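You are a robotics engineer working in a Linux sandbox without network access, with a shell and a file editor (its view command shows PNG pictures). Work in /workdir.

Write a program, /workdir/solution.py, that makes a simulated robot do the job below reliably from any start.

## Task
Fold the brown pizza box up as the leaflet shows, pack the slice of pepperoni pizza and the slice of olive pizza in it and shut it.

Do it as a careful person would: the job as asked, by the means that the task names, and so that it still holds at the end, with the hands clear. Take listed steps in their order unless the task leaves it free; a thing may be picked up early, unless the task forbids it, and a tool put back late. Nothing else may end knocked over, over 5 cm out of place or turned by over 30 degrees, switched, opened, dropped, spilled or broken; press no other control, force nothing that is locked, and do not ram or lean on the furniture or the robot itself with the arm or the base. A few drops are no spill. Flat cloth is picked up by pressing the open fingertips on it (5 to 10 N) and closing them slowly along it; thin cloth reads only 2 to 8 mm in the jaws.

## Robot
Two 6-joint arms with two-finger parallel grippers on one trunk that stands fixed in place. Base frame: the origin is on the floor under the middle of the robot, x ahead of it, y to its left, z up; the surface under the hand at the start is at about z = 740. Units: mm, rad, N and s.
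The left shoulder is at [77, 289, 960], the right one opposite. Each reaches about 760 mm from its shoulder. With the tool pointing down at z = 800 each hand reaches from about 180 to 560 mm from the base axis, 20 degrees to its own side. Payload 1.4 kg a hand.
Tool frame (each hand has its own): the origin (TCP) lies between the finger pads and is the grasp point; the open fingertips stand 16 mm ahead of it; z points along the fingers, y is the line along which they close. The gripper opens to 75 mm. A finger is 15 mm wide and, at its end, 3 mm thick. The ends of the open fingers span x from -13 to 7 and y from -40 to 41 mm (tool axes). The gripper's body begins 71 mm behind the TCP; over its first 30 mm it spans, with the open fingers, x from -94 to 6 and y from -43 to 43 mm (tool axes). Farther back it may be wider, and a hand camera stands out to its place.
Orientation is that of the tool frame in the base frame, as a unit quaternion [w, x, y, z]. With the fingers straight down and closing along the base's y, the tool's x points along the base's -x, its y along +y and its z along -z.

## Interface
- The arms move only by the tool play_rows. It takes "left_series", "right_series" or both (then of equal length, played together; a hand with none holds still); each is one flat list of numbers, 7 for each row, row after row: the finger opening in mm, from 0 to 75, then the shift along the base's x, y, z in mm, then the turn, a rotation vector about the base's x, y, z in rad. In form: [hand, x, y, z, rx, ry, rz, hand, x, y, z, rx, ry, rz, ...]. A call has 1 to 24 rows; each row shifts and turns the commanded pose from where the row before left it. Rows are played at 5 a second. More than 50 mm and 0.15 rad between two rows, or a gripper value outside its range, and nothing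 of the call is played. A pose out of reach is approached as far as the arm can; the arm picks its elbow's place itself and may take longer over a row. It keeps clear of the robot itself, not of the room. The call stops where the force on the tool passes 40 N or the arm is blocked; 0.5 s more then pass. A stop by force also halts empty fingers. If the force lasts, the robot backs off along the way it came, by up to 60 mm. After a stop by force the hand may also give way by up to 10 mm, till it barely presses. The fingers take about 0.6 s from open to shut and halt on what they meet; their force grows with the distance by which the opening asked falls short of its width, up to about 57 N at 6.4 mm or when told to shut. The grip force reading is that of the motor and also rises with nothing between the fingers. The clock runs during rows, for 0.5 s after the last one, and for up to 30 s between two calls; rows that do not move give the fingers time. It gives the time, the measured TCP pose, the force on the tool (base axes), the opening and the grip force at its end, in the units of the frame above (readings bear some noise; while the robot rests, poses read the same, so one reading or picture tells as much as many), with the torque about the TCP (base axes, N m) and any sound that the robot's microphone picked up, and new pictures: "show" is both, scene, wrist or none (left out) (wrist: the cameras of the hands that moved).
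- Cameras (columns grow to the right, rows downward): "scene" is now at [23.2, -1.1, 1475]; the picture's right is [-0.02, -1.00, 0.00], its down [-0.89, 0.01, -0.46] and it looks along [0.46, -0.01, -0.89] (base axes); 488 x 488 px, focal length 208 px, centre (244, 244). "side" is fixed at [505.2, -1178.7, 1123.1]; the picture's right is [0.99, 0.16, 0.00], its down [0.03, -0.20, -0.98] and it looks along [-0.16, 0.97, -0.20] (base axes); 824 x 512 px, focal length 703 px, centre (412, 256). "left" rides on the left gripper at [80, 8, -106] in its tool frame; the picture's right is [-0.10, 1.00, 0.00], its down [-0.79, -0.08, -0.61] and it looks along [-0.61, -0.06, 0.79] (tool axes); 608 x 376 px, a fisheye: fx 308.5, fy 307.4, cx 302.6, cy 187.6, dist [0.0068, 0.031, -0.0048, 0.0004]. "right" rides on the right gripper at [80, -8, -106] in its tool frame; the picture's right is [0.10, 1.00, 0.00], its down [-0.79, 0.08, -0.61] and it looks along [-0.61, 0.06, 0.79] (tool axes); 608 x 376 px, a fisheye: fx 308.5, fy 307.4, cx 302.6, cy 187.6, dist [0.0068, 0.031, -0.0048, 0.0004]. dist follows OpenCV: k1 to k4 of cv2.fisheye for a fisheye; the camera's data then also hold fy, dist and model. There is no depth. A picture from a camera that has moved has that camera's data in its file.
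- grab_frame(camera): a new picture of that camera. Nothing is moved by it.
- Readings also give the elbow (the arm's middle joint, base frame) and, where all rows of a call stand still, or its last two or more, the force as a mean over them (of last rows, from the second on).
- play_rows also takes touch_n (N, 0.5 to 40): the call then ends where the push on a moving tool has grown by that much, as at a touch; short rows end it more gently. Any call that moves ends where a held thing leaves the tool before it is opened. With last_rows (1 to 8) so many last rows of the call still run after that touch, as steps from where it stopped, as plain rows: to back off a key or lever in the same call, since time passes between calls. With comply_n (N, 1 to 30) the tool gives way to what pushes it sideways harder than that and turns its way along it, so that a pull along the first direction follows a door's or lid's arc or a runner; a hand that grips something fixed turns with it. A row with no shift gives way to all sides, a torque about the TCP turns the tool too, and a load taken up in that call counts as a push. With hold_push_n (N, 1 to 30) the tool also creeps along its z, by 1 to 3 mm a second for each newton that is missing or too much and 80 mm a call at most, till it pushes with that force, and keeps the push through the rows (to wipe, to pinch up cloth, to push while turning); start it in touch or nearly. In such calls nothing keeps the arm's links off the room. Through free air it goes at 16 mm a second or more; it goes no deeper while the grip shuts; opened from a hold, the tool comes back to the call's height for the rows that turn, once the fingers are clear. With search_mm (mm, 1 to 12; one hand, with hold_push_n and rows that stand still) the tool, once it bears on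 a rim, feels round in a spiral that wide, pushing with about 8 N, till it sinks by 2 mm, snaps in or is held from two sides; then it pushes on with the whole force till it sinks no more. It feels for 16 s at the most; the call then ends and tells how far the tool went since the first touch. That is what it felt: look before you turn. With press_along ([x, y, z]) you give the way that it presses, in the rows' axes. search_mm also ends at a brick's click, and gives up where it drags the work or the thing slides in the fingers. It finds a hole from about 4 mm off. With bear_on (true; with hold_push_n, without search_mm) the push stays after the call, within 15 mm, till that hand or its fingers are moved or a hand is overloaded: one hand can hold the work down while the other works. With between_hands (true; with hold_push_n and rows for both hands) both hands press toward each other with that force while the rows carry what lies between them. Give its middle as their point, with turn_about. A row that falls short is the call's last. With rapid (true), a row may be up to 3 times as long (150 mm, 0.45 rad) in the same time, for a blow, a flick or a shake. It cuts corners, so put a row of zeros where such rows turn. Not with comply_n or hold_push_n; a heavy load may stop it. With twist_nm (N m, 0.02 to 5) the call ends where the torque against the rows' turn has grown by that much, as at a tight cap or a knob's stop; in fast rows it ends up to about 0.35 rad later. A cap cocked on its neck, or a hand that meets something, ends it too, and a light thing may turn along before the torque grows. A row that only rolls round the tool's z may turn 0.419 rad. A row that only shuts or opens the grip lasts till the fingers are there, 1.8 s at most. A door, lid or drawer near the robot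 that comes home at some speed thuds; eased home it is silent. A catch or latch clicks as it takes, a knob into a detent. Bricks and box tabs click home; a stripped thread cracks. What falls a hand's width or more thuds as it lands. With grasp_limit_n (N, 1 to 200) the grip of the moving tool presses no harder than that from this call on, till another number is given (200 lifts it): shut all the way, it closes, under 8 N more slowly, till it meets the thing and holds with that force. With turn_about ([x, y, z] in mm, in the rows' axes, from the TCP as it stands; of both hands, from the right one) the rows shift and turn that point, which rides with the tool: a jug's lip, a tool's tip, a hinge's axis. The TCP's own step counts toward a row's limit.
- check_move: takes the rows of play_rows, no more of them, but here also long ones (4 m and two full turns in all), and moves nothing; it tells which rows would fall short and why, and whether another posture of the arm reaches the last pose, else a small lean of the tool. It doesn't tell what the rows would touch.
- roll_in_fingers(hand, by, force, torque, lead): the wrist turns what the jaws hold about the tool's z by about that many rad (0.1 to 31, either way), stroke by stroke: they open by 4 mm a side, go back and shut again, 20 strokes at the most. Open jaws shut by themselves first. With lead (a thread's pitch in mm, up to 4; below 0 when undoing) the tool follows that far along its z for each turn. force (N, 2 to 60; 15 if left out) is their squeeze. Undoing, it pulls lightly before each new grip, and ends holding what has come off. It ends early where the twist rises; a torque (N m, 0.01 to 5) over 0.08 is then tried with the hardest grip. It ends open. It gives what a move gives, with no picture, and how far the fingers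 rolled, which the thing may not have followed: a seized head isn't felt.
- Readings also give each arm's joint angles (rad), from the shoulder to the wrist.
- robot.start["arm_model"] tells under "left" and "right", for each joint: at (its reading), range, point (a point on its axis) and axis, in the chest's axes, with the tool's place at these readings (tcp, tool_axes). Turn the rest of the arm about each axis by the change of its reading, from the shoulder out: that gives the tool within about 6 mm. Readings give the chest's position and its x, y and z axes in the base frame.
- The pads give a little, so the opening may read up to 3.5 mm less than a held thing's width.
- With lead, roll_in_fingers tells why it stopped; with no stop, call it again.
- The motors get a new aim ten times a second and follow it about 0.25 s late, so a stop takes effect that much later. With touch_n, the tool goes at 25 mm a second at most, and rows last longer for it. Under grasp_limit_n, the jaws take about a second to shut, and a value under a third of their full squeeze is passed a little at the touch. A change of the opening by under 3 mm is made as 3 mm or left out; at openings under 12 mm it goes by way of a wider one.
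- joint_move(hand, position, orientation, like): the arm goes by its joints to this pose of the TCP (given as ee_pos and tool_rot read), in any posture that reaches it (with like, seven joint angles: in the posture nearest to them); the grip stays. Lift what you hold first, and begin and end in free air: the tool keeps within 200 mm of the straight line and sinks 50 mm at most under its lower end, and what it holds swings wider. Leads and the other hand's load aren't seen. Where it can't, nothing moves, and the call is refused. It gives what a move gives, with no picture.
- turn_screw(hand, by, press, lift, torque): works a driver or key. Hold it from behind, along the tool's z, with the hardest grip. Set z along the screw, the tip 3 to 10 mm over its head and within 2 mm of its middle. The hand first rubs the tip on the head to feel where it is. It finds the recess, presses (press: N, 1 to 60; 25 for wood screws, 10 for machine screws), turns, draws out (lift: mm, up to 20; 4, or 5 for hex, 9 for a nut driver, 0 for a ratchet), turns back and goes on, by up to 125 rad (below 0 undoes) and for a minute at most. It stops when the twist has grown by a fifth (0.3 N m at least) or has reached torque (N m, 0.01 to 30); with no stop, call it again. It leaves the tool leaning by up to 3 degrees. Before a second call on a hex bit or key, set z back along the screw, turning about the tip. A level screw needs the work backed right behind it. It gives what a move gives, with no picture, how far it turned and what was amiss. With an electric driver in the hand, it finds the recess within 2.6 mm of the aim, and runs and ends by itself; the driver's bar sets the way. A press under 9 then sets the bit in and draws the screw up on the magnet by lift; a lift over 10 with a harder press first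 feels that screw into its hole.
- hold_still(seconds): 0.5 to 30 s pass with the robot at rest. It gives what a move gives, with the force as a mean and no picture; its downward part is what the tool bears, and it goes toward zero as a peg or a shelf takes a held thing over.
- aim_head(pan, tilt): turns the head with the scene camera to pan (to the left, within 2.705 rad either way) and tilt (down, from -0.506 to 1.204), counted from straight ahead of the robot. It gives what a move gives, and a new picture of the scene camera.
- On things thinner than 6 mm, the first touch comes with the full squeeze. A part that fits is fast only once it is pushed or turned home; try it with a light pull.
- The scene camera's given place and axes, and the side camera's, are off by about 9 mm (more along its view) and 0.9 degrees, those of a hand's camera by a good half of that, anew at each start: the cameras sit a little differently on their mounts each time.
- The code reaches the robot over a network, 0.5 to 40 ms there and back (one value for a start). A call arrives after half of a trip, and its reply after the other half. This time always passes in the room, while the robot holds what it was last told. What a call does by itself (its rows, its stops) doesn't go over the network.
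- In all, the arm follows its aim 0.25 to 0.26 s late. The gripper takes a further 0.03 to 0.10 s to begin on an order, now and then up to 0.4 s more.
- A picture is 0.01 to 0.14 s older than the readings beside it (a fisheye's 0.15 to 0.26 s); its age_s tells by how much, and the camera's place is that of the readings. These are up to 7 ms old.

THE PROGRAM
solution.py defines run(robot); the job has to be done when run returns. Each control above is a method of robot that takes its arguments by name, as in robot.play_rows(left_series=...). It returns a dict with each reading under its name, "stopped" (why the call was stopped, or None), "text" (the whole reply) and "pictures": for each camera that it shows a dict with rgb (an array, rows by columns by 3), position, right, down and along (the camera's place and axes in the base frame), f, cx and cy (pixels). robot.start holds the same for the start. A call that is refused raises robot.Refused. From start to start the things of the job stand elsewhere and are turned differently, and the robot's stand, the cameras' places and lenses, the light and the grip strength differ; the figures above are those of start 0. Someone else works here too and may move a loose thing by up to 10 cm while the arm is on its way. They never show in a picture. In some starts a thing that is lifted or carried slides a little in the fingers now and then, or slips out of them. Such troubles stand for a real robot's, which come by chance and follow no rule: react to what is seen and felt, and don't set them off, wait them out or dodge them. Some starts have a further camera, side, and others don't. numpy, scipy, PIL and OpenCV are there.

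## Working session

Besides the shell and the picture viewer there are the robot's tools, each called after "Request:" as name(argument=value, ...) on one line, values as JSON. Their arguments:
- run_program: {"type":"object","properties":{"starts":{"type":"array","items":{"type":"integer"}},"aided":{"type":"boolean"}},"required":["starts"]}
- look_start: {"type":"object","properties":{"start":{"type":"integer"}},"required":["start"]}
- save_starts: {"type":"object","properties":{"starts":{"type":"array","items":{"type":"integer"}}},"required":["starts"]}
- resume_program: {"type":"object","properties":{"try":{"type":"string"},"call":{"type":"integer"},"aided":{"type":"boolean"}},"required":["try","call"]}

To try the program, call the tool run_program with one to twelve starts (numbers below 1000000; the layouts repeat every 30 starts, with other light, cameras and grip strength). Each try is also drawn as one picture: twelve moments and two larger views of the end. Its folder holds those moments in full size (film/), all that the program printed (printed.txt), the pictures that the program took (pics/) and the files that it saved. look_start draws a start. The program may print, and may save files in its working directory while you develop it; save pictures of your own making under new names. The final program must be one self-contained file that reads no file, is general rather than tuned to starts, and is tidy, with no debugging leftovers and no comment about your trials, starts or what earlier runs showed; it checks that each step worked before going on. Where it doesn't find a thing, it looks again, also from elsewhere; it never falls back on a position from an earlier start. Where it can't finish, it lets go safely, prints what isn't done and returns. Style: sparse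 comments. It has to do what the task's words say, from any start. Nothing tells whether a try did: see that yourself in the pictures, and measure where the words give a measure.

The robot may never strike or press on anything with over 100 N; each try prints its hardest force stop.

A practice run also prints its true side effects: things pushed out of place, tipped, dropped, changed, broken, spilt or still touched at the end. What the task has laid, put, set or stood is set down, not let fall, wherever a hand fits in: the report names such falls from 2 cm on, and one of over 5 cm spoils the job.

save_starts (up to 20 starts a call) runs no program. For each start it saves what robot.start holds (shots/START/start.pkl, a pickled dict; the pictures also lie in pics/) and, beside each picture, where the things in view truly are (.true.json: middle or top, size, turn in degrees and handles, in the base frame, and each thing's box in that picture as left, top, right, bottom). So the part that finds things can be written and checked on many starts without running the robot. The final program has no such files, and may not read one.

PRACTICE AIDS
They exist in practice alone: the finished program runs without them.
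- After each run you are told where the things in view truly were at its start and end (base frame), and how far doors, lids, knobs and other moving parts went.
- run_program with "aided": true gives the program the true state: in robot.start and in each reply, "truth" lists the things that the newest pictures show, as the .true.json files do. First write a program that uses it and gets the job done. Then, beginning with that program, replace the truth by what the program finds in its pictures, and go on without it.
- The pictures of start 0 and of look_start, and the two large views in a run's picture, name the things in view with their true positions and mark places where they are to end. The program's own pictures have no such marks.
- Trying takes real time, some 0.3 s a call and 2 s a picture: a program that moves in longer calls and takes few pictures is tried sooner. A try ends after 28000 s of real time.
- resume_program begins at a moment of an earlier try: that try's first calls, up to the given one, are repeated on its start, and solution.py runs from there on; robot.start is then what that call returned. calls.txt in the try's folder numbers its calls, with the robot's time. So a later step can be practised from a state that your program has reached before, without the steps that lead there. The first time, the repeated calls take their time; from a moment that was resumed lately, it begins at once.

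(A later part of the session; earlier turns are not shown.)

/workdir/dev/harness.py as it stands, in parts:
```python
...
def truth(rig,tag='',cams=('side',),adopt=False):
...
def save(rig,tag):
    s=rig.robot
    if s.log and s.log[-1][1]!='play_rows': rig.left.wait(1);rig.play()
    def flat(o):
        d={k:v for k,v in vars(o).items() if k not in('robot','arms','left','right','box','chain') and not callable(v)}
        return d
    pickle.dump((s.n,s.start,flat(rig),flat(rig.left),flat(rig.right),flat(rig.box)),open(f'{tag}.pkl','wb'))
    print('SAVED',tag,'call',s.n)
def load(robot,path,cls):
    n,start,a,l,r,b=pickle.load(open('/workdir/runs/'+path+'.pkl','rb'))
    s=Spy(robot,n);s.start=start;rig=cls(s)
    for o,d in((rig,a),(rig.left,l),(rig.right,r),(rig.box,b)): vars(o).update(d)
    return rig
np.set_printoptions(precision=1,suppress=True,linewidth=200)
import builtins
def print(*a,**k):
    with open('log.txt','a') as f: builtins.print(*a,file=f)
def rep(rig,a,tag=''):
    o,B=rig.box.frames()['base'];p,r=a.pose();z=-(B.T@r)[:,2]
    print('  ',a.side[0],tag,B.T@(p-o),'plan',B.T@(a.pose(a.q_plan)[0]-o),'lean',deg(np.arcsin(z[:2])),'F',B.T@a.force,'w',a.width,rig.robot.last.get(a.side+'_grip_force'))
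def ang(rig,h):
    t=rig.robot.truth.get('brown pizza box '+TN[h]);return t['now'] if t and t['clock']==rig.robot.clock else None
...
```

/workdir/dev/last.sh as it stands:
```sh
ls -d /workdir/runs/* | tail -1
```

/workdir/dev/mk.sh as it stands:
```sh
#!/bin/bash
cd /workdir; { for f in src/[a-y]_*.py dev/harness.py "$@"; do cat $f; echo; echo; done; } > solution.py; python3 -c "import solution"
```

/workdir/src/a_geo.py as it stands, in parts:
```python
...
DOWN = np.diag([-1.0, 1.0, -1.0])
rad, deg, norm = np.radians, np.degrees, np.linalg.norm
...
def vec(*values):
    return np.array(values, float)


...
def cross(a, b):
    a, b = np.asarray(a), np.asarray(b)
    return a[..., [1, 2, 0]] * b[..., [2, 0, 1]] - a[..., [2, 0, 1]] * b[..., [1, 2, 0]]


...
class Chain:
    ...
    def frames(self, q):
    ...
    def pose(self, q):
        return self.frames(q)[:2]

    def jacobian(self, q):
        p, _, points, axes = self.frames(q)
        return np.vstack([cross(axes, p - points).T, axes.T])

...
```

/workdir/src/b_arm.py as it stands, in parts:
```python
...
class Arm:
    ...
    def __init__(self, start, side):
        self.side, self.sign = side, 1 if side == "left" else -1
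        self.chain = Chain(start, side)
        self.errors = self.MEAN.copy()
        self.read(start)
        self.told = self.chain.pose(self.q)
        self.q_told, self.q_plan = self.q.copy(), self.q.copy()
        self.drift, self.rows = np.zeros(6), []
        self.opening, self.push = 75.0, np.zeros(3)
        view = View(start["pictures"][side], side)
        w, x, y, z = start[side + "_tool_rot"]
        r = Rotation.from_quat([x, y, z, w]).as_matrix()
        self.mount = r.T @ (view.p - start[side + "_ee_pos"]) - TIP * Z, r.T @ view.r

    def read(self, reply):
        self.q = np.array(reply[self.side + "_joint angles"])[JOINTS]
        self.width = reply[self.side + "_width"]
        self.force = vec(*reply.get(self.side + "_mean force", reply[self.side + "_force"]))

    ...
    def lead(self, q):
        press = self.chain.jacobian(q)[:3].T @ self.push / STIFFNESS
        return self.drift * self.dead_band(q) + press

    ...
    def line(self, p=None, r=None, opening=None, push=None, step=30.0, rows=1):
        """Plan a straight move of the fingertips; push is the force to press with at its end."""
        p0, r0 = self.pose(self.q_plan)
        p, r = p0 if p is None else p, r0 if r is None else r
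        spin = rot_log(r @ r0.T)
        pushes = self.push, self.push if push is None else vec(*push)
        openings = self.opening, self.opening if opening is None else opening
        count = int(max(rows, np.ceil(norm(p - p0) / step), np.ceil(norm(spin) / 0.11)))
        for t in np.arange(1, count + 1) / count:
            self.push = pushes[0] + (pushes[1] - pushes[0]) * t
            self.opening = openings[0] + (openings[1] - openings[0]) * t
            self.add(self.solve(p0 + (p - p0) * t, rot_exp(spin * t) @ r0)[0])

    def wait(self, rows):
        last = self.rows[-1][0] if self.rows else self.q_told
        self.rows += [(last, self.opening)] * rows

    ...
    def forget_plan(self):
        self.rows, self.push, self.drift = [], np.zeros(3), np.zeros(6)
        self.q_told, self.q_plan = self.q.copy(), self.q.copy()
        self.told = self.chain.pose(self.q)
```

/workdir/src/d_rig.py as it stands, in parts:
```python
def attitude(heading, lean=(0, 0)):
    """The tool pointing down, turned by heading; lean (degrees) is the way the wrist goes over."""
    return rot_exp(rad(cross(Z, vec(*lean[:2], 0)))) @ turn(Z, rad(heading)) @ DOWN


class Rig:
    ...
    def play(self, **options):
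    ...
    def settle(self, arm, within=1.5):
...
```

```bash
cd /workdir && cat $(dev/last.sh)/log.txt
```

```text
   l  [-2.7 19.6  4.1] plan [-0.1 20.   4. ] lean [ 1.1 29.8] F [-1.7  3.2 23.1] w 74.9 0.1
SAVED held call 27
T 29 48s a: box [331.0, 123.0, 741.0] 3.0 t0 flap? w-?
trial 25 6 5
   down [  -1.1 -200.2   -1.5] F [-0.8  2.4 -9.5] [-0.2  1.8 -4.7] ([0.0, -0.0, -0.0], [331.0, 123.0, 741.0])
   in [   1.  -190.6   -0.4] F [ 1.4  5.7 -3.8] [ 0.3  7.3 -4.3] ([-0.0, -0.0, -0.0], [331.0, 123.0, 741.0])
   5 [   1.  -189.4    7. ] F [-0.4  6.2  1.7] [-0.4  5.5  0.7] ([2.6, 1.4, 1.1], [331.0, 123.0, 741.0])
   10 [   2.1 -188.8   13.5] F [-0.1  4.8  0.3] [-0.8  5.6 -0.2] ([4.5, 3.0, 2.6], [331.0, 123.0, 741.0])
   15 [   3.1 -173.8   25.6] F [-0.6  0.   1. ] [-0.1  2.6  0.6] ([-0.0, 0.7, 0.8], [331.0, 123.0, 741.0])
T 41 58s c: box [331.0, 123.0, 741.0] 3.0 t0 top=1 inner=1 flap? w-?
   off [  -3.2 -216.1   31.9] F [-1.7  0.2  2. ] [-0.7 -0.8 -0.7] ([-0.0, 0.7, 0.8], [331.0, 123.0, 741.0])
   off [  -5.1 -217.7   31.6] F [-1.1 -0.4  0.7] [-0.3 -0.4 -0.6] ([-0.0, 0.7, 0.8], [331.0, 123.0, 741.0])
T 44 61s d: box [331.0, 123.0, 741.0] 3.0 t0 top=1 inner=1 flap? w-?
trial 25 9 5
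   down [  -4.3 -201.1   -1.6] F [ 0.3  1.6 -6.5] [ 0.   1.5 -3.8] ([-0.0, 0.7, 0.8], [331.0, 123.0, 741.0])
   in [  -1.3 -190.1   -0.1] F [ 2.6  9.3 -6.1] [ 0.3 10.1 -4.6] ([0.0, 0.6, 0.7], [331.0, 123.0, 741.0])
   5 [  -0.6 -188.6    4. ] F [-0.2  8.5  1.5] [-0.6  7.9  0.5] ([2.0, 0.6, 0.7], [331.0, 123.0, 741.0])
   10 [  -0.6 -188.6   11.4] F [-0.1  8.9  0.5] [-0.9  8.2 -0.8] ([4.1, 2.8, 2.3], [331.0, 123.0, 741.0])
   15 [  -0.6 -187.3   18.8] F [0.  9.1 0.7] [-0.9  7.9 -0.9] ([5.9, 5.6, 4.9], [331.0, 123.0, 741.0])
   20 [  -0.7 -185.    25.6] F [ 0.3  8.5 -0.4] [-0.7  7.6 -1.1] ([8.5, 8.2, 7.4], [331.0, 123.0, 741.0])
   25 [   0.4 -177.    32.9] F [-0.2  5.5  0.4] [-0.6  5.4  0.7] ([13.9, 11.2, 10.0], [331.0, 123.0, 741.0])
   30 [   0.1 -172.9   38.2] F [-0.6  6.1  0.2] [-0.7  4.7  0.3] ([17.5, 12.1, 10.8], [331.0, 123.0, 741.0])
   35 [   0.3 -166.3   43.8] F [-0.1  3.7  0.6] [-0.8  3.1  1. ] ([23.4, 11.9, 10.6], [331.0, 123.0, 741.0])
   40 [   0.1 -162.7   48. ] F [-0.1  3.   0.6] [-1.   3.2 -0.6] ([27.7, 11.8, 10.5], [331.0, 123.0, 741.0])
   45 [   0.6 -156.9   53.8] F [-0.8  1.9  0.3] [-0.8  2.8 -1.1] ([32.5, 11.8, 10.5], [331.0, 123.0, 741.0])
   50 [   0.4 -154.1   57.5] F [-1.1  2.9  0.1] [-0.9  2.9 -2. ] ([35.2, 11.4, 10.3], [331.0, 123.0, 741.0])
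   55 [   0.3 -151.9   60.1] F [-0.2  2.7  0.7] [-1.2  3.  -2.6] ([37.6, 11.4, 10.3], [331.0, 123.0, 741.0])
   60 [  -0.1 -148.7   62.7] F [0.2 3.5 0.6] [-1.3  2.9 -2.9] ([41.0, 10.8, 9.7], [331.0, 123.0, 741.0])
T 64 77s c: box [331.0, 123.0, 741.0] 3.0 t0 front=42 top=11 inner=10 flap? w-?
   off [   8.9 -161.2  110.2] F [ 0.4 -1.2  0.4] [-1.1 -0.3  1.2] ([14.6, 0.1, 0.3], [331.0, 123.0, 741.0])
   off [   5.7 -162.3  111. ] F [ 0.1 -0.3  0.5] [-0.6  0.2  0.5] ([14.6, 0.1, 0.3], [331.0, 123.0, 741.0])
T 67 80s d: box [331.0, 123.0, 741.0] 3.0 t0 front=15 flap? w-?
SAVED up call 68
```

```bash
cd /workdir
cat > exp/e8.py <<'EOF'
def run(robot):
    rig=load(robot,'008_start22/cal',Rig)
    o,B=rig.box.frames()['base'];L,R=rig.left,rig.right
    R.line(o+B@vec(-95,30,60),B@attitude(90,(0,-30)),75)
    L.line(o+B@vec(130,30,70),B@attitude(-90,(10,0)),30);rig.play()
    R.line(o+B@vec(-95,30,16));rig.settle(R)
    R.line(o+B@vec(-95,30,4),step=5);R.line(push=(0,0,-20),rows=2);R.wait(2);rig.play();rep(rig,R)
    save(rig,'held')
    truth(rig,'a',('side','left',))
    H=('side',1)
    def P(x,z): return o+B@vec(x,30,z)-A[:,1]*15
    def pos():
        p,r=L.pose();return (B.T@(p+r[:,1]*15-o))[[0,2]]
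    for lean,F,D in((12,6,2),(5,6,2),(20,6,2),(0,6,2),(12,9,2),(5,9,2),(20,9,5),(-8,8,2),(30,8,2)):
        A=B@attitude(-90,(lean,0))
        for attempt in range(3):
            b=rig.robot.truth['brown pizza box'];o[:2]=b['centre'][:2]
            L.line(P(146,25),A,push=(0,0,0));L.line(P(142,7));L.wait(1)
            L.line(P(142,-1.4),step=5);L.line(push=(0,0,-D));L.wait(2);rig.play();s=f'{lean,F,D} start {ang(rig,H)} dn{pos()}'
            L.line(P(134.7,-1.4),step=3);L.line(push=B@vec(-F,0,-D),rows=3);L.wait(2)
            R.wait(3);R.line(push=B@vec(F*.6,0,-20),rows=3);rig.play();s+=f' in{pos()} l{deg(np.arcsin(-(B.T@L.pose()[1])[0,2])):.0f} {ang(rig,H)} |'
            for a in np.arange(1,5)*4.5:
                d=vec(np.cos(rad(a)),0,np.sin(rad(a)))
                L.line(P(86.5+48.2*d[0],-1.4+48.2*d[2]),push=B@(-F*d+a/10*cross(d,Y)))
                rig.play();s+=f' {pos()[1]:.1f}/{48.2*np.sin(rad(ang(rig,H))):.1f}'
                if pos()[0]<120: break
            ok=ang(rig,H)>8
            L.line(P(134,20),push=(0,0,0),rows=2);L.line(P(150,20),rows=2);R.line(push=(0,0,-20));rig.play();print(s,'OK' if ok else '--',ang(rig,H),b['centre'],b['yaw'])
            if ok: break
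        L.line(P(125,25));L.line(P(125,1),step=8);L.line(push=(0,0,-4));L.wait(2);L.line(P(125,25),push=(0,0,0),rows=2);rig.play()
EOF
dev/mk.sh exp/e8.py
```

```text
(no output)
```

Request:
resume_program(try="008_start22", call=21, aided=true)

```text
start 22: the program ran to its end; ended at 252 s after 131 calls; force stops 0; side effects: pizza box is still touched; pizza box left side is still touched; picture: runs/013_start22/film.png
truly, at the start (base frame, mm): brown pizza box middle [331.0, 124.0, 741.0], turned 3.0 degrees; slice of pepperoni pizza middle [505.0, -343.0, 761.0], turned -105.0 degrees; brown pizza box inside top [330.0, 125.0, 743.0], turned 3.0 degrees; slice of olive pizza middle [513.0, -236.0, 761.0], turned 77.0 degrees; brown pizza box front wall middle [336.0, 8.0, 741.0], turned to -0.0 degrees (shut 90.0, open 0.0); brown pizza box left side middle [220.0, 119.0, 741.0], turned to 0.0 degrees (shut 90.0, open 0.0); brown pizza box wall top middle [337.0, -19.0, 741.0], turned to -0.0 degrees (shut 90.0, open 0.0); brown pizza box left front ear middle [225.0, 1.0, 741.0], turned to -0.0 degrees (shut 90.0, open 0.0); brown pizza box right side middle [441.0, 129.0, 741.0], turned to 0.0 degrees (shut 90.0, open 0.0); wooden serving board middle [509.0, -290.0, 746.0], turned -5.0 degrees; brown pizza box inner wall middle [338.0, -46.0, 741.0], turned to 0.0 degrees (shut 90.0, open 0.0); brown pizza box back wall middle [325.0, 239.0, 741.0], turned to -0.0 degrees (shut 90.0, open 0.0); brown pizza box right front ear middle [446.0, 11.0, 741.0], turned to -0.0 degrees (shut 90.0, open 0.0); brown pizza box left back ear middle [215.0, 234.0, 741.0], turned to 0.0 degrees (shut 90.0, open 0.0); brown pizza box right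 back ear middle [436.0, 244.0, 741.0], turned to 0.0 degrees (shut 90.0, open 0.0); brown pizza box lid middle [320.0, 350.0, 741.0], turned to 0.0 degrees (shut 90.0, open 0.0)
truly, at the end (base frame, mm): brown pizza box middle [334.0, 128.0, 741.0], turned 2.0 degrees; slice of pepperoni pizza middle [505.0, -343.0, 761.0], turned -105.0 degrees; brown pizza box inside top [334.0, 130.0, 743.0], turned 2.0 degrees; slice of olive pizza middle [513.0, -236.0, 761.0], turned 77.0 degrees; brown pizza box left side middle [223.0, 123.0, 741.0], turned to -0.0 degrees (shut 90.0, open 0.0); brown pizza box right side middle [445.0, 133.0, 742.0], turned to -0.0 degrees (shut 90.0, open 0.0); brown pizza box left back ear middle [219.0, 238.0, 742.0], turned to 0.1 degrees (shut 90.0, open 0.0); brown pizza box right back ear middle [439.0, 248.0, 742.0], turned to 0.0 degrees (shut 90.0, open 0.0); brown pizza box back wall middle [329.0, 244.0, 741.0], turned to 0.0 degrees (shut 90.0, open 0.0); brown pizza box left front ear middle [229.0, 6.0, 742.0], turned to 0.1 degrees (shut 90.0, open 0.0); brown pizza box right front ear middle [450.0, 16.0, 742.0], turned to 0.0 degrees (shut 90.0, open 0.0); brown pizza box front wall middle [339.0, 12.0, 742.0], turned to 0.0 degrees (shut 90.0, open 0.0); brown pizza box wall top middle [340.0, -15.0, 742.0], turned to -0.0 degrees (shut 90.0, open 0.0); brown pizza box left lid wing middle [223.0, 353.0, 742.0], turned to 0.0 degrees (shut 90.0, open 0.0); brown pizza box inner wall middle [341.0, -42.0, 742.0], turned to -0.0 degrees (shut 90.0, open 0.0); brown pizza box right lid wing middle [425.0, 362.0, 742.0], turned to 0.0 degrees (shut 90.0, open 0.0)
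truly, parts that move: brown pizza box front wall turns from 90 (shut) to 0 (open) degrees: -0 at the start, -0 to -0 on the way, 0 at the end; brown pizza box left side turns from 90 (shut) to 0 (open) degrees: 0 at the start, 0 to 0.4 on the way, -0 at the end; brown pizza box wall top turns from 90 (shut) to 0 (open) degrees: -0 at the start, -0 to -0 on the way, -0 at the end; brown pizza box left front ear turns from 90 (shut) to 0 (open) degrees: -0 at the start, -0 to 0.1 on the way, 0.1 at the end; brown pizza box right side turns from 90 (shut) to 0 (open) degrees: 0 at the start, 0 to 7.4 on the way, -0 at the end; brown pizza box inner wall turns from 90 (shut) to 0 (open) degrees: 0 at the start, 0 to 0 on the way, -0 at the end; brown pizza box back wall turns from 90 (shut) to 0 (open) degrees: -0 at the start, -0 to 0.1 on the way, 0 at the end; brown pizza box right front ear turns from 90 (shut) to 0 (open) degrees: -0 at the start, -0 to -0 on the way, 0 at the end
```

```bash
cd /workdir && cat $(dev/last.sh)/log.txt
```

```text
  [27] right hand out of reach, approached as far as the arm can row 5 (row 5: the arm would meet the robot's body; short by 27.0 mm and 0.07 rad)
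   r  [-96.3  26.7   6.4] plan [-95.  30.   4.] lean [  0.1 -29.5] F [ 0.2 -2.5 11.6] w 74.9 0.1
SAVED held call 27
T 29 47s a: box [331.0, 124.0, 741.0] 3.0 t0 lid? flap?
(12, 6, 2) start -0.0 dn[140.3  -0.9] in[130.8   0.9] l13 -0.0 | 0.8/-0.0 2.9/2.0 5.9/4.5 7.5/5.8 -- 0.5 [331.0, 124.0, 741.0] 3.0
  [43] right hand out of reach, approached as far as the arm can row 1 (row 1: the arm would meet the robot's body; short by 3.0 mm and 0.017 rad)
(12, 6, 2) start -0.0 dn[139.9  -0.7] in[130.9   1.3] l13 -0.0 | 0.7/-0.0 4.1/3.0 5.0/3.6 8.9/6.2 -- 0.4 [331.0, 124.0, 741.0] 3.0
(12, 6, 2) start 0.4 dn[103.1   5.9] in[59.  12.8] l23 0.4 | 17.3/0.3 -- 0.4 [331.0, 124.0, 741.0] 3.0
(5, 6, 2) start 0.4 dn[101.7   5.8] in[55.5 10.1] l16 0.4 | 13.9/0.3 -- 0.4 [331.0, 124.0, 741.0] 3.0
(5, 6, 2) start 0.4 dn[107.4   8.6] in[56.2  7.4] l16 0.4 | 12.1/0.3 -- 0.4 [331.0, 124.0, 741.0] 3.0
(5, 6, 2) start 0.4 dn[106.2   9.3] in[58.5 10.2] l16 0.4 | 13.2/0.3 -- 0.4 [331.0, 124.0, 741.0] 3.0
(20, 6, 2) start 0.4 dn[110.1  10.7] in[62.1 17. ] l27 0.4 | 22.0/0.3 -- 0.4 [331.0, 124.0, 741.0] 3.0
(20, 6, 2) start 0.4 dn[109.7   8.5] in[62.1 16.6] l27 0.4 | 22.3/0.3 -- 0.4 [331.0, 125.0, 741.0] 3.0
(20, 6, 2) start 0.4 dn[105.4   8.4] in[63.7 18.2] l27 0.4 | 22.3/0.3 -- 0.4 [331.0, 125.0, 741.0] 3.0
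(0, 6, 2) start 0.4 dn[102.5   7.1] in[55.3  7.8] l11 0.4 | 10.2/0.3 -- 0.4 [331.0, 125.0, 741.0] 3.0
(0, 6, 2) start 0.4 dn[106.5  10.2] in[54.8  8.1] l11 0.4 | 10.6/0.3 -- 0.4 [331.0, 125.0, 741.0] 3.0
(0, 6, 2) start 0.4 dn[105.6   8.1] in[56.6  8.9] l11 0.4 | 11.0/0.3 -- 0.4 [331.0, 125.0, 741.0] 3.0
(12, 9, 2) start 0.4 dn[106.1   8.3] in[36.7 20. ] l28 0.4 | 24.1/0.3 -- 0.4 [331.0, 125.0, 741.0] 3.0
(12, 9, 2) start 0.4 dn[102.8   6.6] in[37.5 18. ] l28 0.4 | 23.4/0.3 -- 0.4 [331.0, 125.0, 741.0] 3.0
(12, 9, 2) start 0.4 dn[107.5   8.2] in[39.2 20.5] l28 0.4 | 23.9/0.3 -- 0.4 [333.0, 127.0, 741.0] 2.0
(5, 9, 2) start 0.3 dn[104.2   8.6] in[34.9 14.8] l21 0.3 | 18.4/0.3 -- 0.3 [333.0, 127.0, 741.0] 2.0
(5, 9, 2) start 0.3 dn[107.3  11.3] in[32.5 12.9] l21 0.3 | 16.9/0.3 -- 0.3 [333.0, 127.0, 741.0] 2.0
(5, 9, 2) start 0.3 dn[108.3  11.3] in[35.1 14.1] l21 0.3 | 16.7/0.3 -- 0.3 [333.0, 127.0, 741.0] 2.0
(20, 9, 5) start -0.0 dn[107.1   2.9] in[42.3 15.8] l31 -0.0 | 19.4/-0.0 -- -0.0 [333.0, 127.0, 741.0] 2.0
(20, 9, 5) start -0.0 dn[106.8   3.7] in[43.8 15.4] l31 0.0 | 20.0/0.0 -- -0.0 [333.0, 127.0, 741.0] 2.0
(20, 9, 5) start -0.0 dn[115.1   4.2] in[45.5 17.4] l31 -0.0 | 21.4/-0.0 -- -0.0 [334.0, 127.0, 741.0] 2.0
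(-8, 8, 2) start 0.0 dn[101.3   8.9] in[50.4  4.6] l4 0.0 | 6.2/0.0 -- 0.0 [334.0, 128.0, 741.0] 3.0
(-8, 8, 2) start 0.0 dn[103.6   8.7] in[47.4  5.1] l5 0.0 | 6.9/0.0 -- 0.0 [334.0, 128.0, 741.0] 2.0
(-8, 8, 2) start 0.0 dn[104.4  10. ] in[53.9  4.7] l4 0.0 | 7.2/0.0 -- 0.0 [334.0, 128.0, 741.0] 2.0
(30, 8, 2) start 0.0 dn[112.5  13.1] in[48.2 24.2] l31 0.0 | 24.9/0.0 -- 0.0 [334.0, 128.0, 741.0] 2.0
(30, 8, 2) start 0.0 dn[111.7  12.6] in[49.4 22.7] l31 0.0 | 24.6/0.0 -- 0.0 [334.0, 128.0, 741.0] 2.0
(30, 8, 2) start 0.0 dn[109.7  13.4] in[51.6 25.6] l30 0.0 | 26.4/0.0 -- -0.0 [334.0, 128.0, 741.0] 2.0
```

```bash
cd /workdir && sed -n 25,48p runs/013_start22/calls.txt | cut -c1-260
```

```text
25 44.6 s play_rows
26 45.5 s play_rows
27 47.0 s play_rows
28 47.1 s grab_frame
29 47.1 s grab_frame
30 49.5 s play_rows
31 51.6 s play_rows
32 52.3 s play_rows
33 53.0 s play_rows
34 53.7 s play_rows
35 54.6 s play_rows
36 56.0 s play_rows
37 58.1 s play_rows
38 60.2 s play_rows
39 60.9 s play_rows
40 61.6 s play_rows
41 62.3 s play_rows
42 63.0 s play_rows
43 63.8 s play_rows
44 65.9 s play_rows
45 68.0 s play_rows
46 68.7 s play_rows
47 70.0 s play_rows
48 72.8 s play_rows
```

```bash
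cd /workdir
sed -i 's/vec(-95,30/vec(-55,30/g; s/np.arange(1,5)\*4.5/np.arange(1,7)*6/; s/L.line(P(134,20),push=(0,0,0),rows=2);L.line(P(150,20),rows=2)/L.line(P(130,25),push=(0,0,0),rows=2);L.line(P(150,25),rows=2)/; s/a\/10\*cross/min(a\/8,2.5)*cross/; s/ok=ang(rig,H)>8/ok=ang(rig,H)>15/; s/range(3):/range(2):/' exp/e8.py && dev/mk.sh exp/e8.py
```

```text
(no output)
```

Request:
resume_program(try="008_start22", call=21, aided=true)

```text
start 22: the program ran to its end; ended at 216 s after 133 calls; force stops 0; side effects: pizza box is still touched; pizza box left side is still touched; picture: runs/014_start22/film.png
truly, at the start (base frame, mm): brown pizza box middle [331.0, 124.0, 741.0], turned 3.0 degrees; slice of pepperoni pizza middle [505.0, -343.0, 761.0], turned -105.0 degrees; brown pizza box inside top [330.0, 125.0, 743.0], turned 3.0 degrees; slice of olive pizza middle [513.0, -236.0, 761.0], turned 77.0 degrees; brown pizza box front wall middle [336.0, 8.0, 741.0], turned to -0.0 degrees (shut 90.0, open 0.0); brown pizza box left side middle [220.0, 119.0, 741.0], turned to 0.0 degrees (shut 90.0, open 0.0); brown pizza box wall top middle [337.0, -19.0, 741.0], turned to -0.0 degrees (shut 90.0, open 0.0); brown pizza box left front ear middle [225.0, 1.0, 741.0], turned to -0.0 degrees (shut 90.0, open 0.0); brown pizza box right side middle [441.0, 129.0, 741.0], turned to 0.0 degrees (shut 90.0, open 0.0); wooden serving board middle [509.0, -290.0, 746.0], turned -5.0 degrees; brown pizza box inner wall middle [338.0, -46.0, 741.0], turned to 0.0 degrees (shut 90.0, open 0.0); brown pizza box back wall middle [325.0, 239.0, 741.0], turned to -0.0 degrees (shut 90.0, open 0.0); brown pizza box right front ear middle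 [446.0, 11.0, 741.0], turned to -0.0 degrees (shut 90.0, open 0.0); brown pizza box left back ear middle [215.0, 234.0, 741.0], turned to 0.0 degrees (shut 90.0, open 0.0); brown pizza box right back ear middle [436.0, 244.0, 741.0], turned to 0.0 degrees (shut 90.0, open 0.0); brown pizza box lid middle [320.0, 350.0, 741.0], turned to 0.0 degrees (shut 90.0, open 0.0)
truly, at the end (base frame, mm): brown pizza box middle [331.0, 126.0, 741.0], turned 3.0 degrees; slice of pepperoni pizza middle [505.0, -343.0, 761.0], turned -105.0 degrees; brown pizza box inside top [331.0, 127.0, 743.0], turned 3.0 degrees; slice of olive pizza middle [513.0, -236.0, 761.0], turned 77.0 degrees; brown pizza box right side middle [442.0, 130.0, 743.0], turned to 2.8 degrees (shut 90.0, open 0.0); brown pizza box left side middle [220.0, 121.0, 741.0], turned to -0.0 degrees (shut 90.0, open 0.0); brown pizza box right back ear middle [436.0, 246.0, 743.0], turned to 0.0 degrees (shut 90.0, open 0.0); brown pizza box left back ear middle [216.0, 236.0, 742.0], turned to 0.0 degrees (shut 90.0, open 0.0); brown pizza box back wall middle [326.0, 241.0, 741.0], turned to 0.0 degrees (shut 90.0, open 0.0); brown pizza box front wall middle [336.0, 10.0, 742.0], turned to -0.0 degrees (shut 90.0, open 0.0); brown pizza box left front ear middle [226.0, 3.0, 742.0], turned to 0.0 degrees (shut 90.0, open 0.0); brown pizza box right front ear middle [447.0, 13.0, 743.0], turned to 0.0 degrees (shut 90.0, open 0.0); brown pizza box wall top middle [337.0, -17.0, 742.0], turned to -0.0 degrees (shut 90.0, open 0.0); brown pizza box inner wall middle [339.0, -44.0, 742.0], turned to -0.0 degrees (shut 90.0, open 0.0); brown pizza box right lid wing middle [421.0, 359.0, 742.0], turned to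 -0.0 degrees (shut 90.0, open 0.0); brown pizza box lid middle [321.0, 352.0, 742.0], turned to -0.0 degrees (shut 90.0, open 0.0)
truly, parts that move: brown pizza box front wall turns from 90 (shut) to 0 (open) degrees: -0 at the start, -0 to -0 on the way, -0 at the end; brown pizza box left side turns from 90 (shut) to 0 (open) degrees: 0 at the start, 0 to 0 on the way, -0 at the end; brown pizza box wall top turns from 90 (shut) to 0 (open) degrees: -0 at the start, -0 to -0 on the way, -0 at the end; brown pizza box left front ear turns from 90 (shut) to 0 (open) degrees: -0 at the start, -0 to -0 on the way, 0 at the end; brown pizza box right side turns from 90 (shut) to 0 (open) degrees: 0 at the start, 0 to 17.8 on the way, 2.8 at the end; brown pizza box inner wall turns from 90 (shut) to 0 (open) degrees: 0 at the start, 0 to 0 on the way, -0 at the end; brown pizza box back wall turns from 90 (shut) to 0 (open) degrees: -0 at the start, -0 to -0 on the way, 0 at the end; brown pizza box right front ear turns from 90 (shut) to 0 (open) degrees: -0 at the start, -0 to -0 on the way, 0 at the end
```

```bash
cd /workdir && cat $(dev/last.sh)/log.txt
```

```text
   r  [-59.6  21.9  -0.5] plan [-55.  30.   4.] lean [  0.6 -28. ] F [-1.3 -4.1 26.3] w 74.9 0.1
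SAVED held call 27
T 29 48s a: box [331.0, 124.0, 741.0] 3.0 t0 flap? w+?
(12, 6, 2) start 0.0 dn[139.6  -0.4] in[130.9   1.2] l13 0.0 | 0.8/0.0 4.4/4.4 9.0/7.8 8.6/7.9 15.2/-0.0 -- -0.0 [331.0, 124.0, 741.0] 3.0
(12, 6, 2) start -0.0 dn[139.2  -0.8] in[130.5   0.5] l13 -0.0 | 1.1/0.7 4.3/3.4 8.3/7.8 10.3/9.0 14.4/0.0 22.4/0.0 -- 0.0 [331.0, 124.0, 741.0] 3.0
(5, 6, 2) start -0.0 dn[140.1  -0.3] in[130.7   1.2] l5 -0.0 | 2.2/1.1 5.9/5.0 8.6/7.1 10.6/9.1 14.8/-0.0 -- -0.0 [331.0, 124.0, 741.0] 3.0
(5, 6, 2) start -0.0 dn[137.3  -0.5] in[130.1   0.5] l6 -0.0 | 1.4/0.1 5.8/5.1 9.4/8.5 10.8/9.9 16.3/-0.0 -- -0.0 [331.0, 124.0, 741.0] 3.0
(20, 6, 2) start -0.0 dn[144.2  -1. ] in[131.   1.] l17 0.0 | 0.9/0.2 6.5/5.0 16.4/0.2 -- 0.2 [331.0, 124.0, 741.0] 3.0
(20, 6, 2) start 0.2 dn[143.3  -0.6] in[131.6   1. ] l17 0.0 | 2.8/1.7 7.6/6.3 8.1/6.7 15.4/-0.0 -- -0.0 [331.0, 125.0, 741.0] 3.0
(0, 6, 2) start -0.0 dn[138.9   2.8] in[126.2   3.2] l1 -0.0 | 5.6/-0.0 -- -0.0 [331.0, 125.0, 741.0] 3.0
(0, 6, 2) start -0.0 dn[132.9   2.5] in[122.2   2.9] l2 -0.0 | 4.2/-0.0 -- -0.0 [331.0, 125.0, 741.0] 3.0
(12, 9, 2) start -0.0 dn[139.5  -0.8] in[129.8   0.5] l13 -0.0 | 2.6/1.7 4.6/4.2 8.4/7.8 11.1/10.0 11.6/10.3 13.3/12.4 -- 0.0 [331.0, 125.0, 741.0] 3.0
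(12, 9, 2) start 0.0 dn[138.2  -1.1] in[129.7   0.7] l13 0.0 | 1.2/0.1 6.2/5.7 7.2/6.5 10.0/9.2 12.5/11.6 13.6/12.9 OK 0.1 [331.0, 125.0, 741.0] 3.0
(5, 9, 2) start -0.0 dn[140.   -0.2] in[129.2   0.6] l6 -0.0 | 0.8/0.0 7.5/6.6 8.3/6.8 11.1/9.9 12.9/11.7 15.3/14.4 OK 1.8 [331.0, 125.0, 741.0] 3.0
(20, 9, 5) start 1.5 dn[139.8  -1.3] in[130.1   0.3] l17 1.3 | 2.7/3.4 4.6/4.6 5.5/5.5 9.0/9.1 10.8/10.5 12.9/12.5 -- 2.0 [331.0, 125.0, 741.0] 3.0
(20, 9, 5) start 2.0 dn[141.   -1.4] in[130.1   0.5] l17 1.8 | 0.6/1.5 4.7/5.8 5.1/5.8 9.5/9.6 11.3/11.2 13.5/13.9 OK 2.7 [331.0, 125.0, 741.0] 3.0
(-8, 8, 2) start -0.0 dn[133.6   6.9] in[125.7   7.1] l-6 -0.0 | 5.8/1.7 -- 2.0 [331.0, 125.0, 741.0] 3.0
(-8, 8, 2) start -0.0 dn[134.4   6.9] in[124.9   7. ] l-7 -0.0 | 6.3/1.6 -- 1.9 [331.0, 125.0, 741.0] 3.0
(30, 8, 2) start 1.9 dn[143.2  -0.8] in[131.2   2. ] l19 1.6 | 3.8/4.0 7.6/8.0 8.6/8.5 11.3/11.3 13.5/13.2 15.6/14.7 OK 3.3 [331.0, 125.0, 741.0] 3.0
```

```bash
cd /workdir
python3 - <<'EOF'
import re
s=open('src/b_arm.py').read()
s=s.replace("self.opening, self.push = 75.0, np.zeros(3)","self.opening, self.push = 75.0, np.zeros(6)")
s=s.replace("self.chain.jacobian(q)[:3].T @ self.push","self.chain.jacobian(q).T @ self.push")
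s=s.replace("self.push if push is None else vec(*push)","self.push if push is None else np.r_[push, 0, 0, 0][:6]")
s=s.replace("self.rows, self.push, self.drift = [], np.zeros(3), np.zeros(6)","self.rows, self.push, self.drift = [], np.zeros(6), np.zeros(6)")
open('src/b_arm.py','w').write(s)
s=open('dev/harness.py').read()
s=s.replace("    return rig\nnp.set","    for a in rig.arms.values(): a.push=np.r_[a.push,0,0,0][:6]\n    return rig\nnp.set")
open('dev/harness.py','w').write(s)
EOF
cat > exp/e9.py <<'EOF'
def run(robot):
    rig=load(robot,'008_start22/cal',Rig)
    o,B=rig.box.frames()['base'];L,R=rig.left,rig.right
    R.line(vec(300,-300,900),DOWN);rig.play()
    H=('side',1)
    def put(lean,w,x,z,wc=None,N=0,M=0,**k):
        A=B@attitude(-90,(lean,0));y=-A[:,1]*np.sign(-A[:,1]@B[:,0])
        arm=-y*(w/2+1.25)
        L.line(o+B@vec(x,10,z)-arm,A,w if wc is None else wc,push=np.r_[-N*Z,cross(arm,-N*Z)-M*B[:,1]],**k)
    def st(t):
        p,r=L.pose();y=r[:,1]*np.sign(r[:,1]@B[:,0]);b=rig.robot.truth['brown pizza box']
        print('  ',t,'pin',(B.T@(p-y*(L.width/2+1.25)-o))[[0,2]],'out',(B.T@(p+y*(L.width/2+1.25)-o))[[0,2]],f'lean {deg(np.arcsin(-(B.T@r)[0,2])):.1f} w',L.width,'g',rig.robot.last.get('left_grip_force'),'F',-B.T@L.force,'ang',ang(rig,H),b['centre'],b['yaw'])
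    put(0,75,62,50);rig.play();truth(rig,'a',('left',))
    for l0,N,g1,g2 in((6,20,8,14),(5,24,8,16),(8,24,8,16)):
        print('trial',l0,N,g1,g2)
        b=rig.robot.truth['brown pizza box'];o[:2]=b['centre'][:2]
        put(l0,75,61,30);put(l0,75,61,14);rig.settle(L);st('above')
        put(l0,75,61,4,step=5);put(l0,75,61,4,N=N,rows=3);L.wait(1);rig.play(grasp_limit_n=g1);st('down')
        for i in range(1,8):
            put(l0-i,max(L.width-3,55) if L.width<78-3*i+1.5 else L.width,61+75-L.width,1.4,wc=75-3*i,N=N);rig.play();st(i)
        x=61+75-L.width
        put(l0-8,L.width,x,1.4,wc=40,N=N);L.wait(2);rig.play(grasp_limit_n=g2);st('firm')
        for l in range(-5,-46,-5):
            put(l,L.width,x,1.4,wc=40,N=N,M=min(400,-l*25));rig.play();st(l)
            if L.width<44: break
        truth(rig,'c',('left','side'))
        put(l,75,x,1.4,N=N,rows=3);L.wait(2);rig.play();st('open')
        put(0,75,x,1.4,N=5);put(0,75,x,30);rig.play();st('off')
        if ang(rig,H)>8: save(rig,'up');break
EOF
dev/mk.sh exp/e9.py
```

```text
(no output)
```

Request:
resume_program(try="008_start22", call=21, aided=true)

```text
start 22: the program ran to its end; ended at 85 s after 44 calls; force stops 0; side effects: none; picture: runs/015_start22/film.png
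truly, at the start (base frame, mm): brown pizza box middle [331.0, 124.0, 741.0], turned 3.0 degrees; slice of pepperoni pizza middle [505.0, -343.0, 761.0], turned -105.0 degrees; brown pizza box inside top [330.0, 125.0, 743.0], turned 3.0 degrees; slice of olive pizza middle [513.0, -236.0, 761.0], turned 77.0 degrees; brown pizza box front wall middle [336.0, 8.0, 741.0], turned to -0.0 degrees (shut 90.0, open 0.0); brown pizza box left side middle [220.0, 119.0, 741.0], turned to 0.0 degrees (shut 90.0, open 0.0); brown pizza box wall top middle [337.0, -19.0, 741.0], turned to -0.0 degrees (shut 90.0, open 0.0); brown pizza box left front ear middle [225.0, 1.0, 741.0], turned to -0.0 degrees (shut 90.0, open 0.0); brown pizza box right side middle [441.0, 129.0, 741.0], turned to 0.0 degrees (shut 90.0, open 0.0); wooden serving board middle [509.0, -290.0, 746.0], turned -5.0 degrees; brown pizza box inner wall middle [338.0, -46.0, 741.0], turned to 0.0 degrees (shut 90.0, open 0.0); brown pizza box back wall middle [325.0, 239.0, 741.0], turned to -0.0 degrees (shut 90.0, open 0.0); brown pizza box right front ear middle [446.0, 11.0, 741.0], turned to -0.0 degrees (shut 90.0, open 0.0); brown pizza box left back ear middle [215.0, 234.0, 741.0], turned to 0.0 degrees (shut 90.0, open 0.0); brown pizza box right back ear middle [436.0, 244.0, 741.0], turned to 0.0 degrees (shut 90.0, open 0.0); brown pizza box lid middle [320.0, 350.0, 741.0], turned to 0.0 degrees (shut 90.0, open 0.0)
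truly, at the end (base frame, mm): brown pizza box middle [334.0, 123.0, 742.0], turned 3.0 degrees; slice of pepperoni pizza middle [505.0, -343.0, 761.0], turned -105.0 degrees; brown pizza box inside top [334.0, 125.0, 743.0], turned 3.0 degrees; slice of olive pizza middle [513.0, -236.0, 761.0], turned 77.0 degrees; brown pizza box right side middle [444.0, 128.0, 745.0], turned to 8.6 degrees (shut 90.0, open 0.0); brown pizza box right back ear middle [439.0, 243.0, 745.0], turned to 0.0 degrees (shut 90.0, open 0.0); brown pizza box right front ear middle [450.0, 11.0, 745.0], turned to 0.0 degrees (shut 90.0, open 0.0); brown pizza box back wall middle [329.0, 239.0, 742.0], turned to 0.0 degrees (shut 90.0, open 0.0); brown pizza box front wall middle [339.0, 7.0, 742.0], turned to 0.0 degrees (shut 90.0, open 0.0); brown pizza box wall top middle [341.0, -20.0, 742.0], turned to -0.0 degrees (shut 90.0, open 0.0); brown pizza box inner wall middle [342.0, -47.0, 742.0], turned to -0.0 degrees (shut 90.0, open 0.0); brown pizza box left side middle [223.0, 118.0, 742.0], turned to 0.0 degrees (shut 90.0, open 0.0); brown pizza box right lid wing middle [424.0, 357.0, 742.0], turned to 0.0 degrees (shut 90.0, open 0.0); brown pizza box lid middle [323.0, 349.0, 742.0], turned to -0.0 degrees (shut 90.0, open 0.0); brown pizza box left back ear middle [218.0, 233.0, 742.0], turned to 0.0 degrees (shut 90.0, open 0.0); brown pizza box left front ear middle [229.0, 0.0, 742.0], turned to 0.0 degrees (shut 90.0, open 0.0)
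truly, parts that move: brown pizza box front wall turns from 90 (shut) to 0 (open) degrees: -0 at the start, -0 to -0 on the way, 0 at the end; brown pizza box left side turns from 90 (shut) to 0 (open) degrees: 0 at the start, 0 to 0 on the way, 0 at the end; brown pizza box wall top turns from 90 (shut) to 0 (open) degrees: -0 at the start, -0 to -0 on the way, -0 at the end; brown pizza box left front ear turns from 90 (shut) to 0 (open) degrees: -0 at the start, -0 to -0 on the way, 0 at the end; brown pizza box right side turns from 90 (shut) to 0 (open) degrees: 0 at the start, 0 to 24.7 on the way, 8.6 at the end; brown pizza box inner wall turns from 90 (shut) to 0 (open) degrees: 0 at the start, 0 to 0 on the way, -0 at the end; brown pizza box back wall turns from 90 (shut) to 0 (open) degrees: -0 at the start, -0 to -0 on the way, 0 at the end; brown pizza box right front ear turns from 90 (shut) to 0 (open) degrees: -0 at the start, -0 to -0 on the way, 0 at the end
```

```bash
cd /workdir && cat $(dev/last.sh)/log.txt
```

```text
T 24 46s a: box [331.0, 124.0, 741.0] 3.0 t0 flap? w-?
trial 6 20 8 14
   above pin [58.1 13.1] out [135.    4.3] lean 6.5 w 74.9 g 0.0 F [-2.5  2.7 -0.2] ang -0.0 [330.0, 124.0, 742.0] 3.0
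   down pin [58.6  4.7] out [135.   -1.9] lean 5.0 w 74.2 g 0.0 F [  6.8  -0.6 -24.8] ang -0.0 [330.0, 124.0, 742.0] 3.0
   1 pin [62.4  3.2] out [135.4  -1. ] lean 3.3 w 70.6 g 0.1 F [  4.4  -1.2 -19.1] ang -0.0 [330.0, 124.0, 742.0] 3.0
   2 pin [62.7  2.9] out [135.7  -0.8] lean 3.0 w 70.6 g 0.1 F [  4.3  -1.1 -19.1] ang -0.0 [330.0, 124.0, 741.0] 3.0
   3 pin [65.6  2.9] out [134.7   0. ] lean 2.4 w 66.7 g 10.0 F [  0.1   0.4 -18.4] ang 0.7 [331.0, 123.0, 741.0] 3.0
   4 pin [65.1  2.5] out [134.3   0.1] lean 2.0 w 66.7 g 10.4 F [ -1.   -0.3 -17.9] ang 1.3 [331.0, 123.0, 741.0] 3.0
   5 pin [64.9  2.3] out [133.8   0.5] lean 1.5 w 66.5 g 10.7 F [  0.2   0.3 -19.2] ang 1.9 [331.0, 123.0, 741.0] 3.0
   6 pin [64.7  3. ] out [133.7   2.4] lean 0.5 w 66.5 g 10.0 F [ -1.1  -0.7 -19.4] ang 3.1 [331.0, 123.0, 741.0] 3.0
   7 pin [64.3  2.9] out [133.3   2.9] lean 0.0 w 66.5 g 9.9 F [ -0.4  -0.4 -19.5] ang 3.9 [331.0, 123.0, 741.0] 3.0
   firm pin [64.1  2.9] out [133.1   4.1] lean -1.0 w 66.5 g 9.5 F [ -0.9   0.4 -19.1] ang 5.5 [331.0, 123.0, 741.0] 3.0
   -5 pin [63.9  3.3] out [132.5   8.1] lean -4.0 w 66.2 g 9.0 F [ -0.   -0.2 -19.6] ang 9.7 [331.0, 123.0, 741.0] 3.0
   -10 pin [66.7  3.4] out [119.2  11.4] lean -8.6 w 50.6 g 0.0 F [  1.7   0.1 -19.3] ang 0.0 [332.0, 123.0, 741.0] 3.0
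   -15 pin [66.1  3.1] out [108.7  13.3] lean -13.6 w 41.3 g 0.0 F [  1.4   0.1 -19.9] ang 0.0 [333.0, 123.0, 741.0] 3.0
T 42 61s c: box [333.0, 123.0, 741.0] 3.0 t0 flap? w-?
   open pin [66.8  2.7] out [141.4  22.1] lean -14.6 w 74.6 g 0.2 F [  2.7  -0.2 -23.1] ang 0.0 [333.0, 123.0, 741.0] 3.0
   off pin [72.2 29.4] out [149.6  30. ] lean -0.5 w 74.9 g 0.0 F [ 0.1 -0.9 -0.2] ang 0.0 [333.0, 123.0, 741.0] 3.0
trial 5 24 8 16
   above pin [59.2 10.9] out [136.2   3.2] lean 5.7 w 74.9 g 0.1 F [ 2.2 -1.  -1. ] ang -0.0 [333.0, 123.0, 742.0] 3.0
   down pin [62.2  3.2] out [138.4  -1.9] lean 3.9 w 73.9 g 0.0 F [  8.5   0.5 -28.2] ang -0.0 [333.0, 123.0, 742.0] 3.0
   1 pin [64.1  2. ] out [138.   -1.7] lean 2.9 w 71.5 g 1.4 F [ -0.2   1.  -22.8] ang 0.1 [334.0, 123.0, 741.0] 3.0
   2 pin [65.2  2.6] out [136.2  -0.3] lean 2.3 w 68.6 g 5.9 F [ -0.3   1.3 -22.3] ang 0.8 [334.0, 123.0, 741.0] 3.0
   3 pin [65.3  2.9] out [136.1   0.7] lean 1.8 w 68.4 g 6.1 F [ -0.1   1.  -21.5] ang 1.6 [334.0, 123.0, 741.0] 3.0
   4 pin [65.   2.5] out [135.9   0.5] lean 1.6 w 68.4 g 6.1 F [ -0.6   1.8 -22.9] ang 1.9 [334.0, 123.0, 741.0] 3.0
   5 pin [64.1  2.4] out [135.    1.6] lean 0.6 w 68.4 g 5.3 F [  0.1   0.8 -23. ] ang 3.4 [334.0, 123.0, 741.0] 3.0
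   6 pin [64.   2.5] out [134.9   2.8] lean -0.2 w 68.4 g 5.6 F [ -0.9   0.8 -23.5] ang 4.7 [334.0, 123.0, 741.0] 3.0
   7 pin [64.4  2.9] out [135.3   4.3] lean -1.1 w 68.4 g 4.6 F [ -0.2   0.2 -23.7] ang 5.9 [334.0, 123.0, 741.0] 3.0
   firm pin [64.   3.2] out [134.3   6.2] lean -2.5 w 67.9 g 14.1 F [ -0.5   0.5 -22.6] ang 7.9 [335.0, 123.0, 741.0] 3.0
   -5 pin [63.4  2.6] out [133.7   7.7] lean -4.2 w 67.9 g 12.5 F [  0.    0.2 -23.3] ang 10.6 [335.0, 123.0, 741.0] 3.0
   -10 pin [63.2  3.1] out [132.   14.5] lean -9.5 w 67.2 g 12.5 F [  0.1  -0.1 -22.4] ang 18.4 [335.0, 123.0, 741.0] 3.0
   -15 pin [69.7  3.5] out [129.7  20.1] lean -15.5 w 59.8 g 9.1 F [  0.1  -0.4 -20.7] ang 24.7 [335.0, 123.0, 741.0] 3.0
   -20 pin [76.9  3.3] out [119.4  19.7] lean -21.1 w 43.0 g 0.1 F [  0.8   0.2 -18.7] ang 8.6 [334.0, 123.0, 741.0] 3.0
T 63 82s c: box [334.0, 123.0, 741.0] 3.0 t0 flap? s+=9 w-?
   open pin [76.4  1.6] out [147.2  30.3] lean -22.1 w 73.9 g 0.0 F [  2.1   0.2 -25.6] ang 8.6 [334.0, 123.0, 741.0] 3.0
   off pin [70.1 28.7] out [147.2  28.7] lean -0.1 w 74.6 g 0.2 F [-0.4  0.7  0.9] ang 8.6 [334.0, 123.0, 742.0] 3.0
SAVED up call 65
```

```bash
cd /workdir
cat > exp/e10.py <<'EOF'
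def run(robot):
    rig=load(robot,'015_start22/up',Rig)
    o,B=rig.box.frames()['base'];L,R=rig.left,rig.right
    H=('side',1)
    def put(lean,w,x,z,wc=None,N=0,M=0,**k):
        A=B@attitude(-90,(lean,0));y=-A[:,1]*np.sign(-A[:,1]@B[:,0])
        arm=-y*(w/2+1.25)
        L.line(o+B@vec(x,10,z)-arm,A,w if wc is None else wc,push=np.r_[-N*Z,cross(arm,-N*Z)-M*B[:,1]],**k)
    def st(t):
        p,r=L.pose();y=r[:,1]*np.sign(r[:,1]@B[:,0]);b=rig.robot.truth['brown pizza box']
        print('  ',t,'pin',(B.T@(p-y*(L.width/2+1.25)-o))[[0,2]],'out',(B.T@(p+y*(L.width/2+1.25)-o))[[0,2]],f'lean {deg(np.arcsin(-(B.T@r)[0,2])):.1f} w',L.width,'g',rig.robot.last.get('left_grip_force'),'F',-B.T@L.force,'ang',ang(rig,H),b['centre'],b['yaw'],b['tilt'])
    truth(rig,'a',('left',))
    b=rig.robot.truth['brown pizza box'];o[:2]=b['centre'][:2]
    N=24
    put(2,75,63,14);rig.settle(L);st('above')
    put(2,75,63,2,step=5);put(1,75,63,1.4,N=N,rows=3);L.wait(1);rig.play(grasp_limit_n=15);st('down')
    for l,w in((0,66),(-4,63),(-8,60),(-12,56),(-15,52),(-15,46),(-15,40)):
        put(l,max(w,L.width-5),63,1.4,wc=w,N=N,M=min(300,-l*25));L.wait(1);rig.play();st((l,w))
    put(-10,75,63,1.4,N=N,rows=4);L.wait(2);rig.play();st('open')
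    for l in (0,-15,-30,-45,-55):
        w=23.5*np.cos(rad(l))
        put(min(l,-10),50,63,1.4,N=N,M=200,rows=3);put(l,w,63,1.4,wc=w-3,N=N,M=300,rows=5);L.wait(2);rig.play();st((l,w))
        L.wait(10);rig.play();st('hold')
        truth(rig,'c',('left','side'))
        put(l/3,65,63,1.4,N=N,rows=5);L.wait(2);rig.play();st('open')
        L.wait(15);rig.play();st('wait')
    put(0,65,63,1.4,N=5);put(0,65,63,90);rig.play();st('off')
    truth(rig,'d',('left','side'))
    rig.robot.hold_still(seconds=30);truth(rig,'e',('left',))
    save(rig,'up')
EOF
dev/mk.sh exp/e10.py
```

```text
(no output)
```

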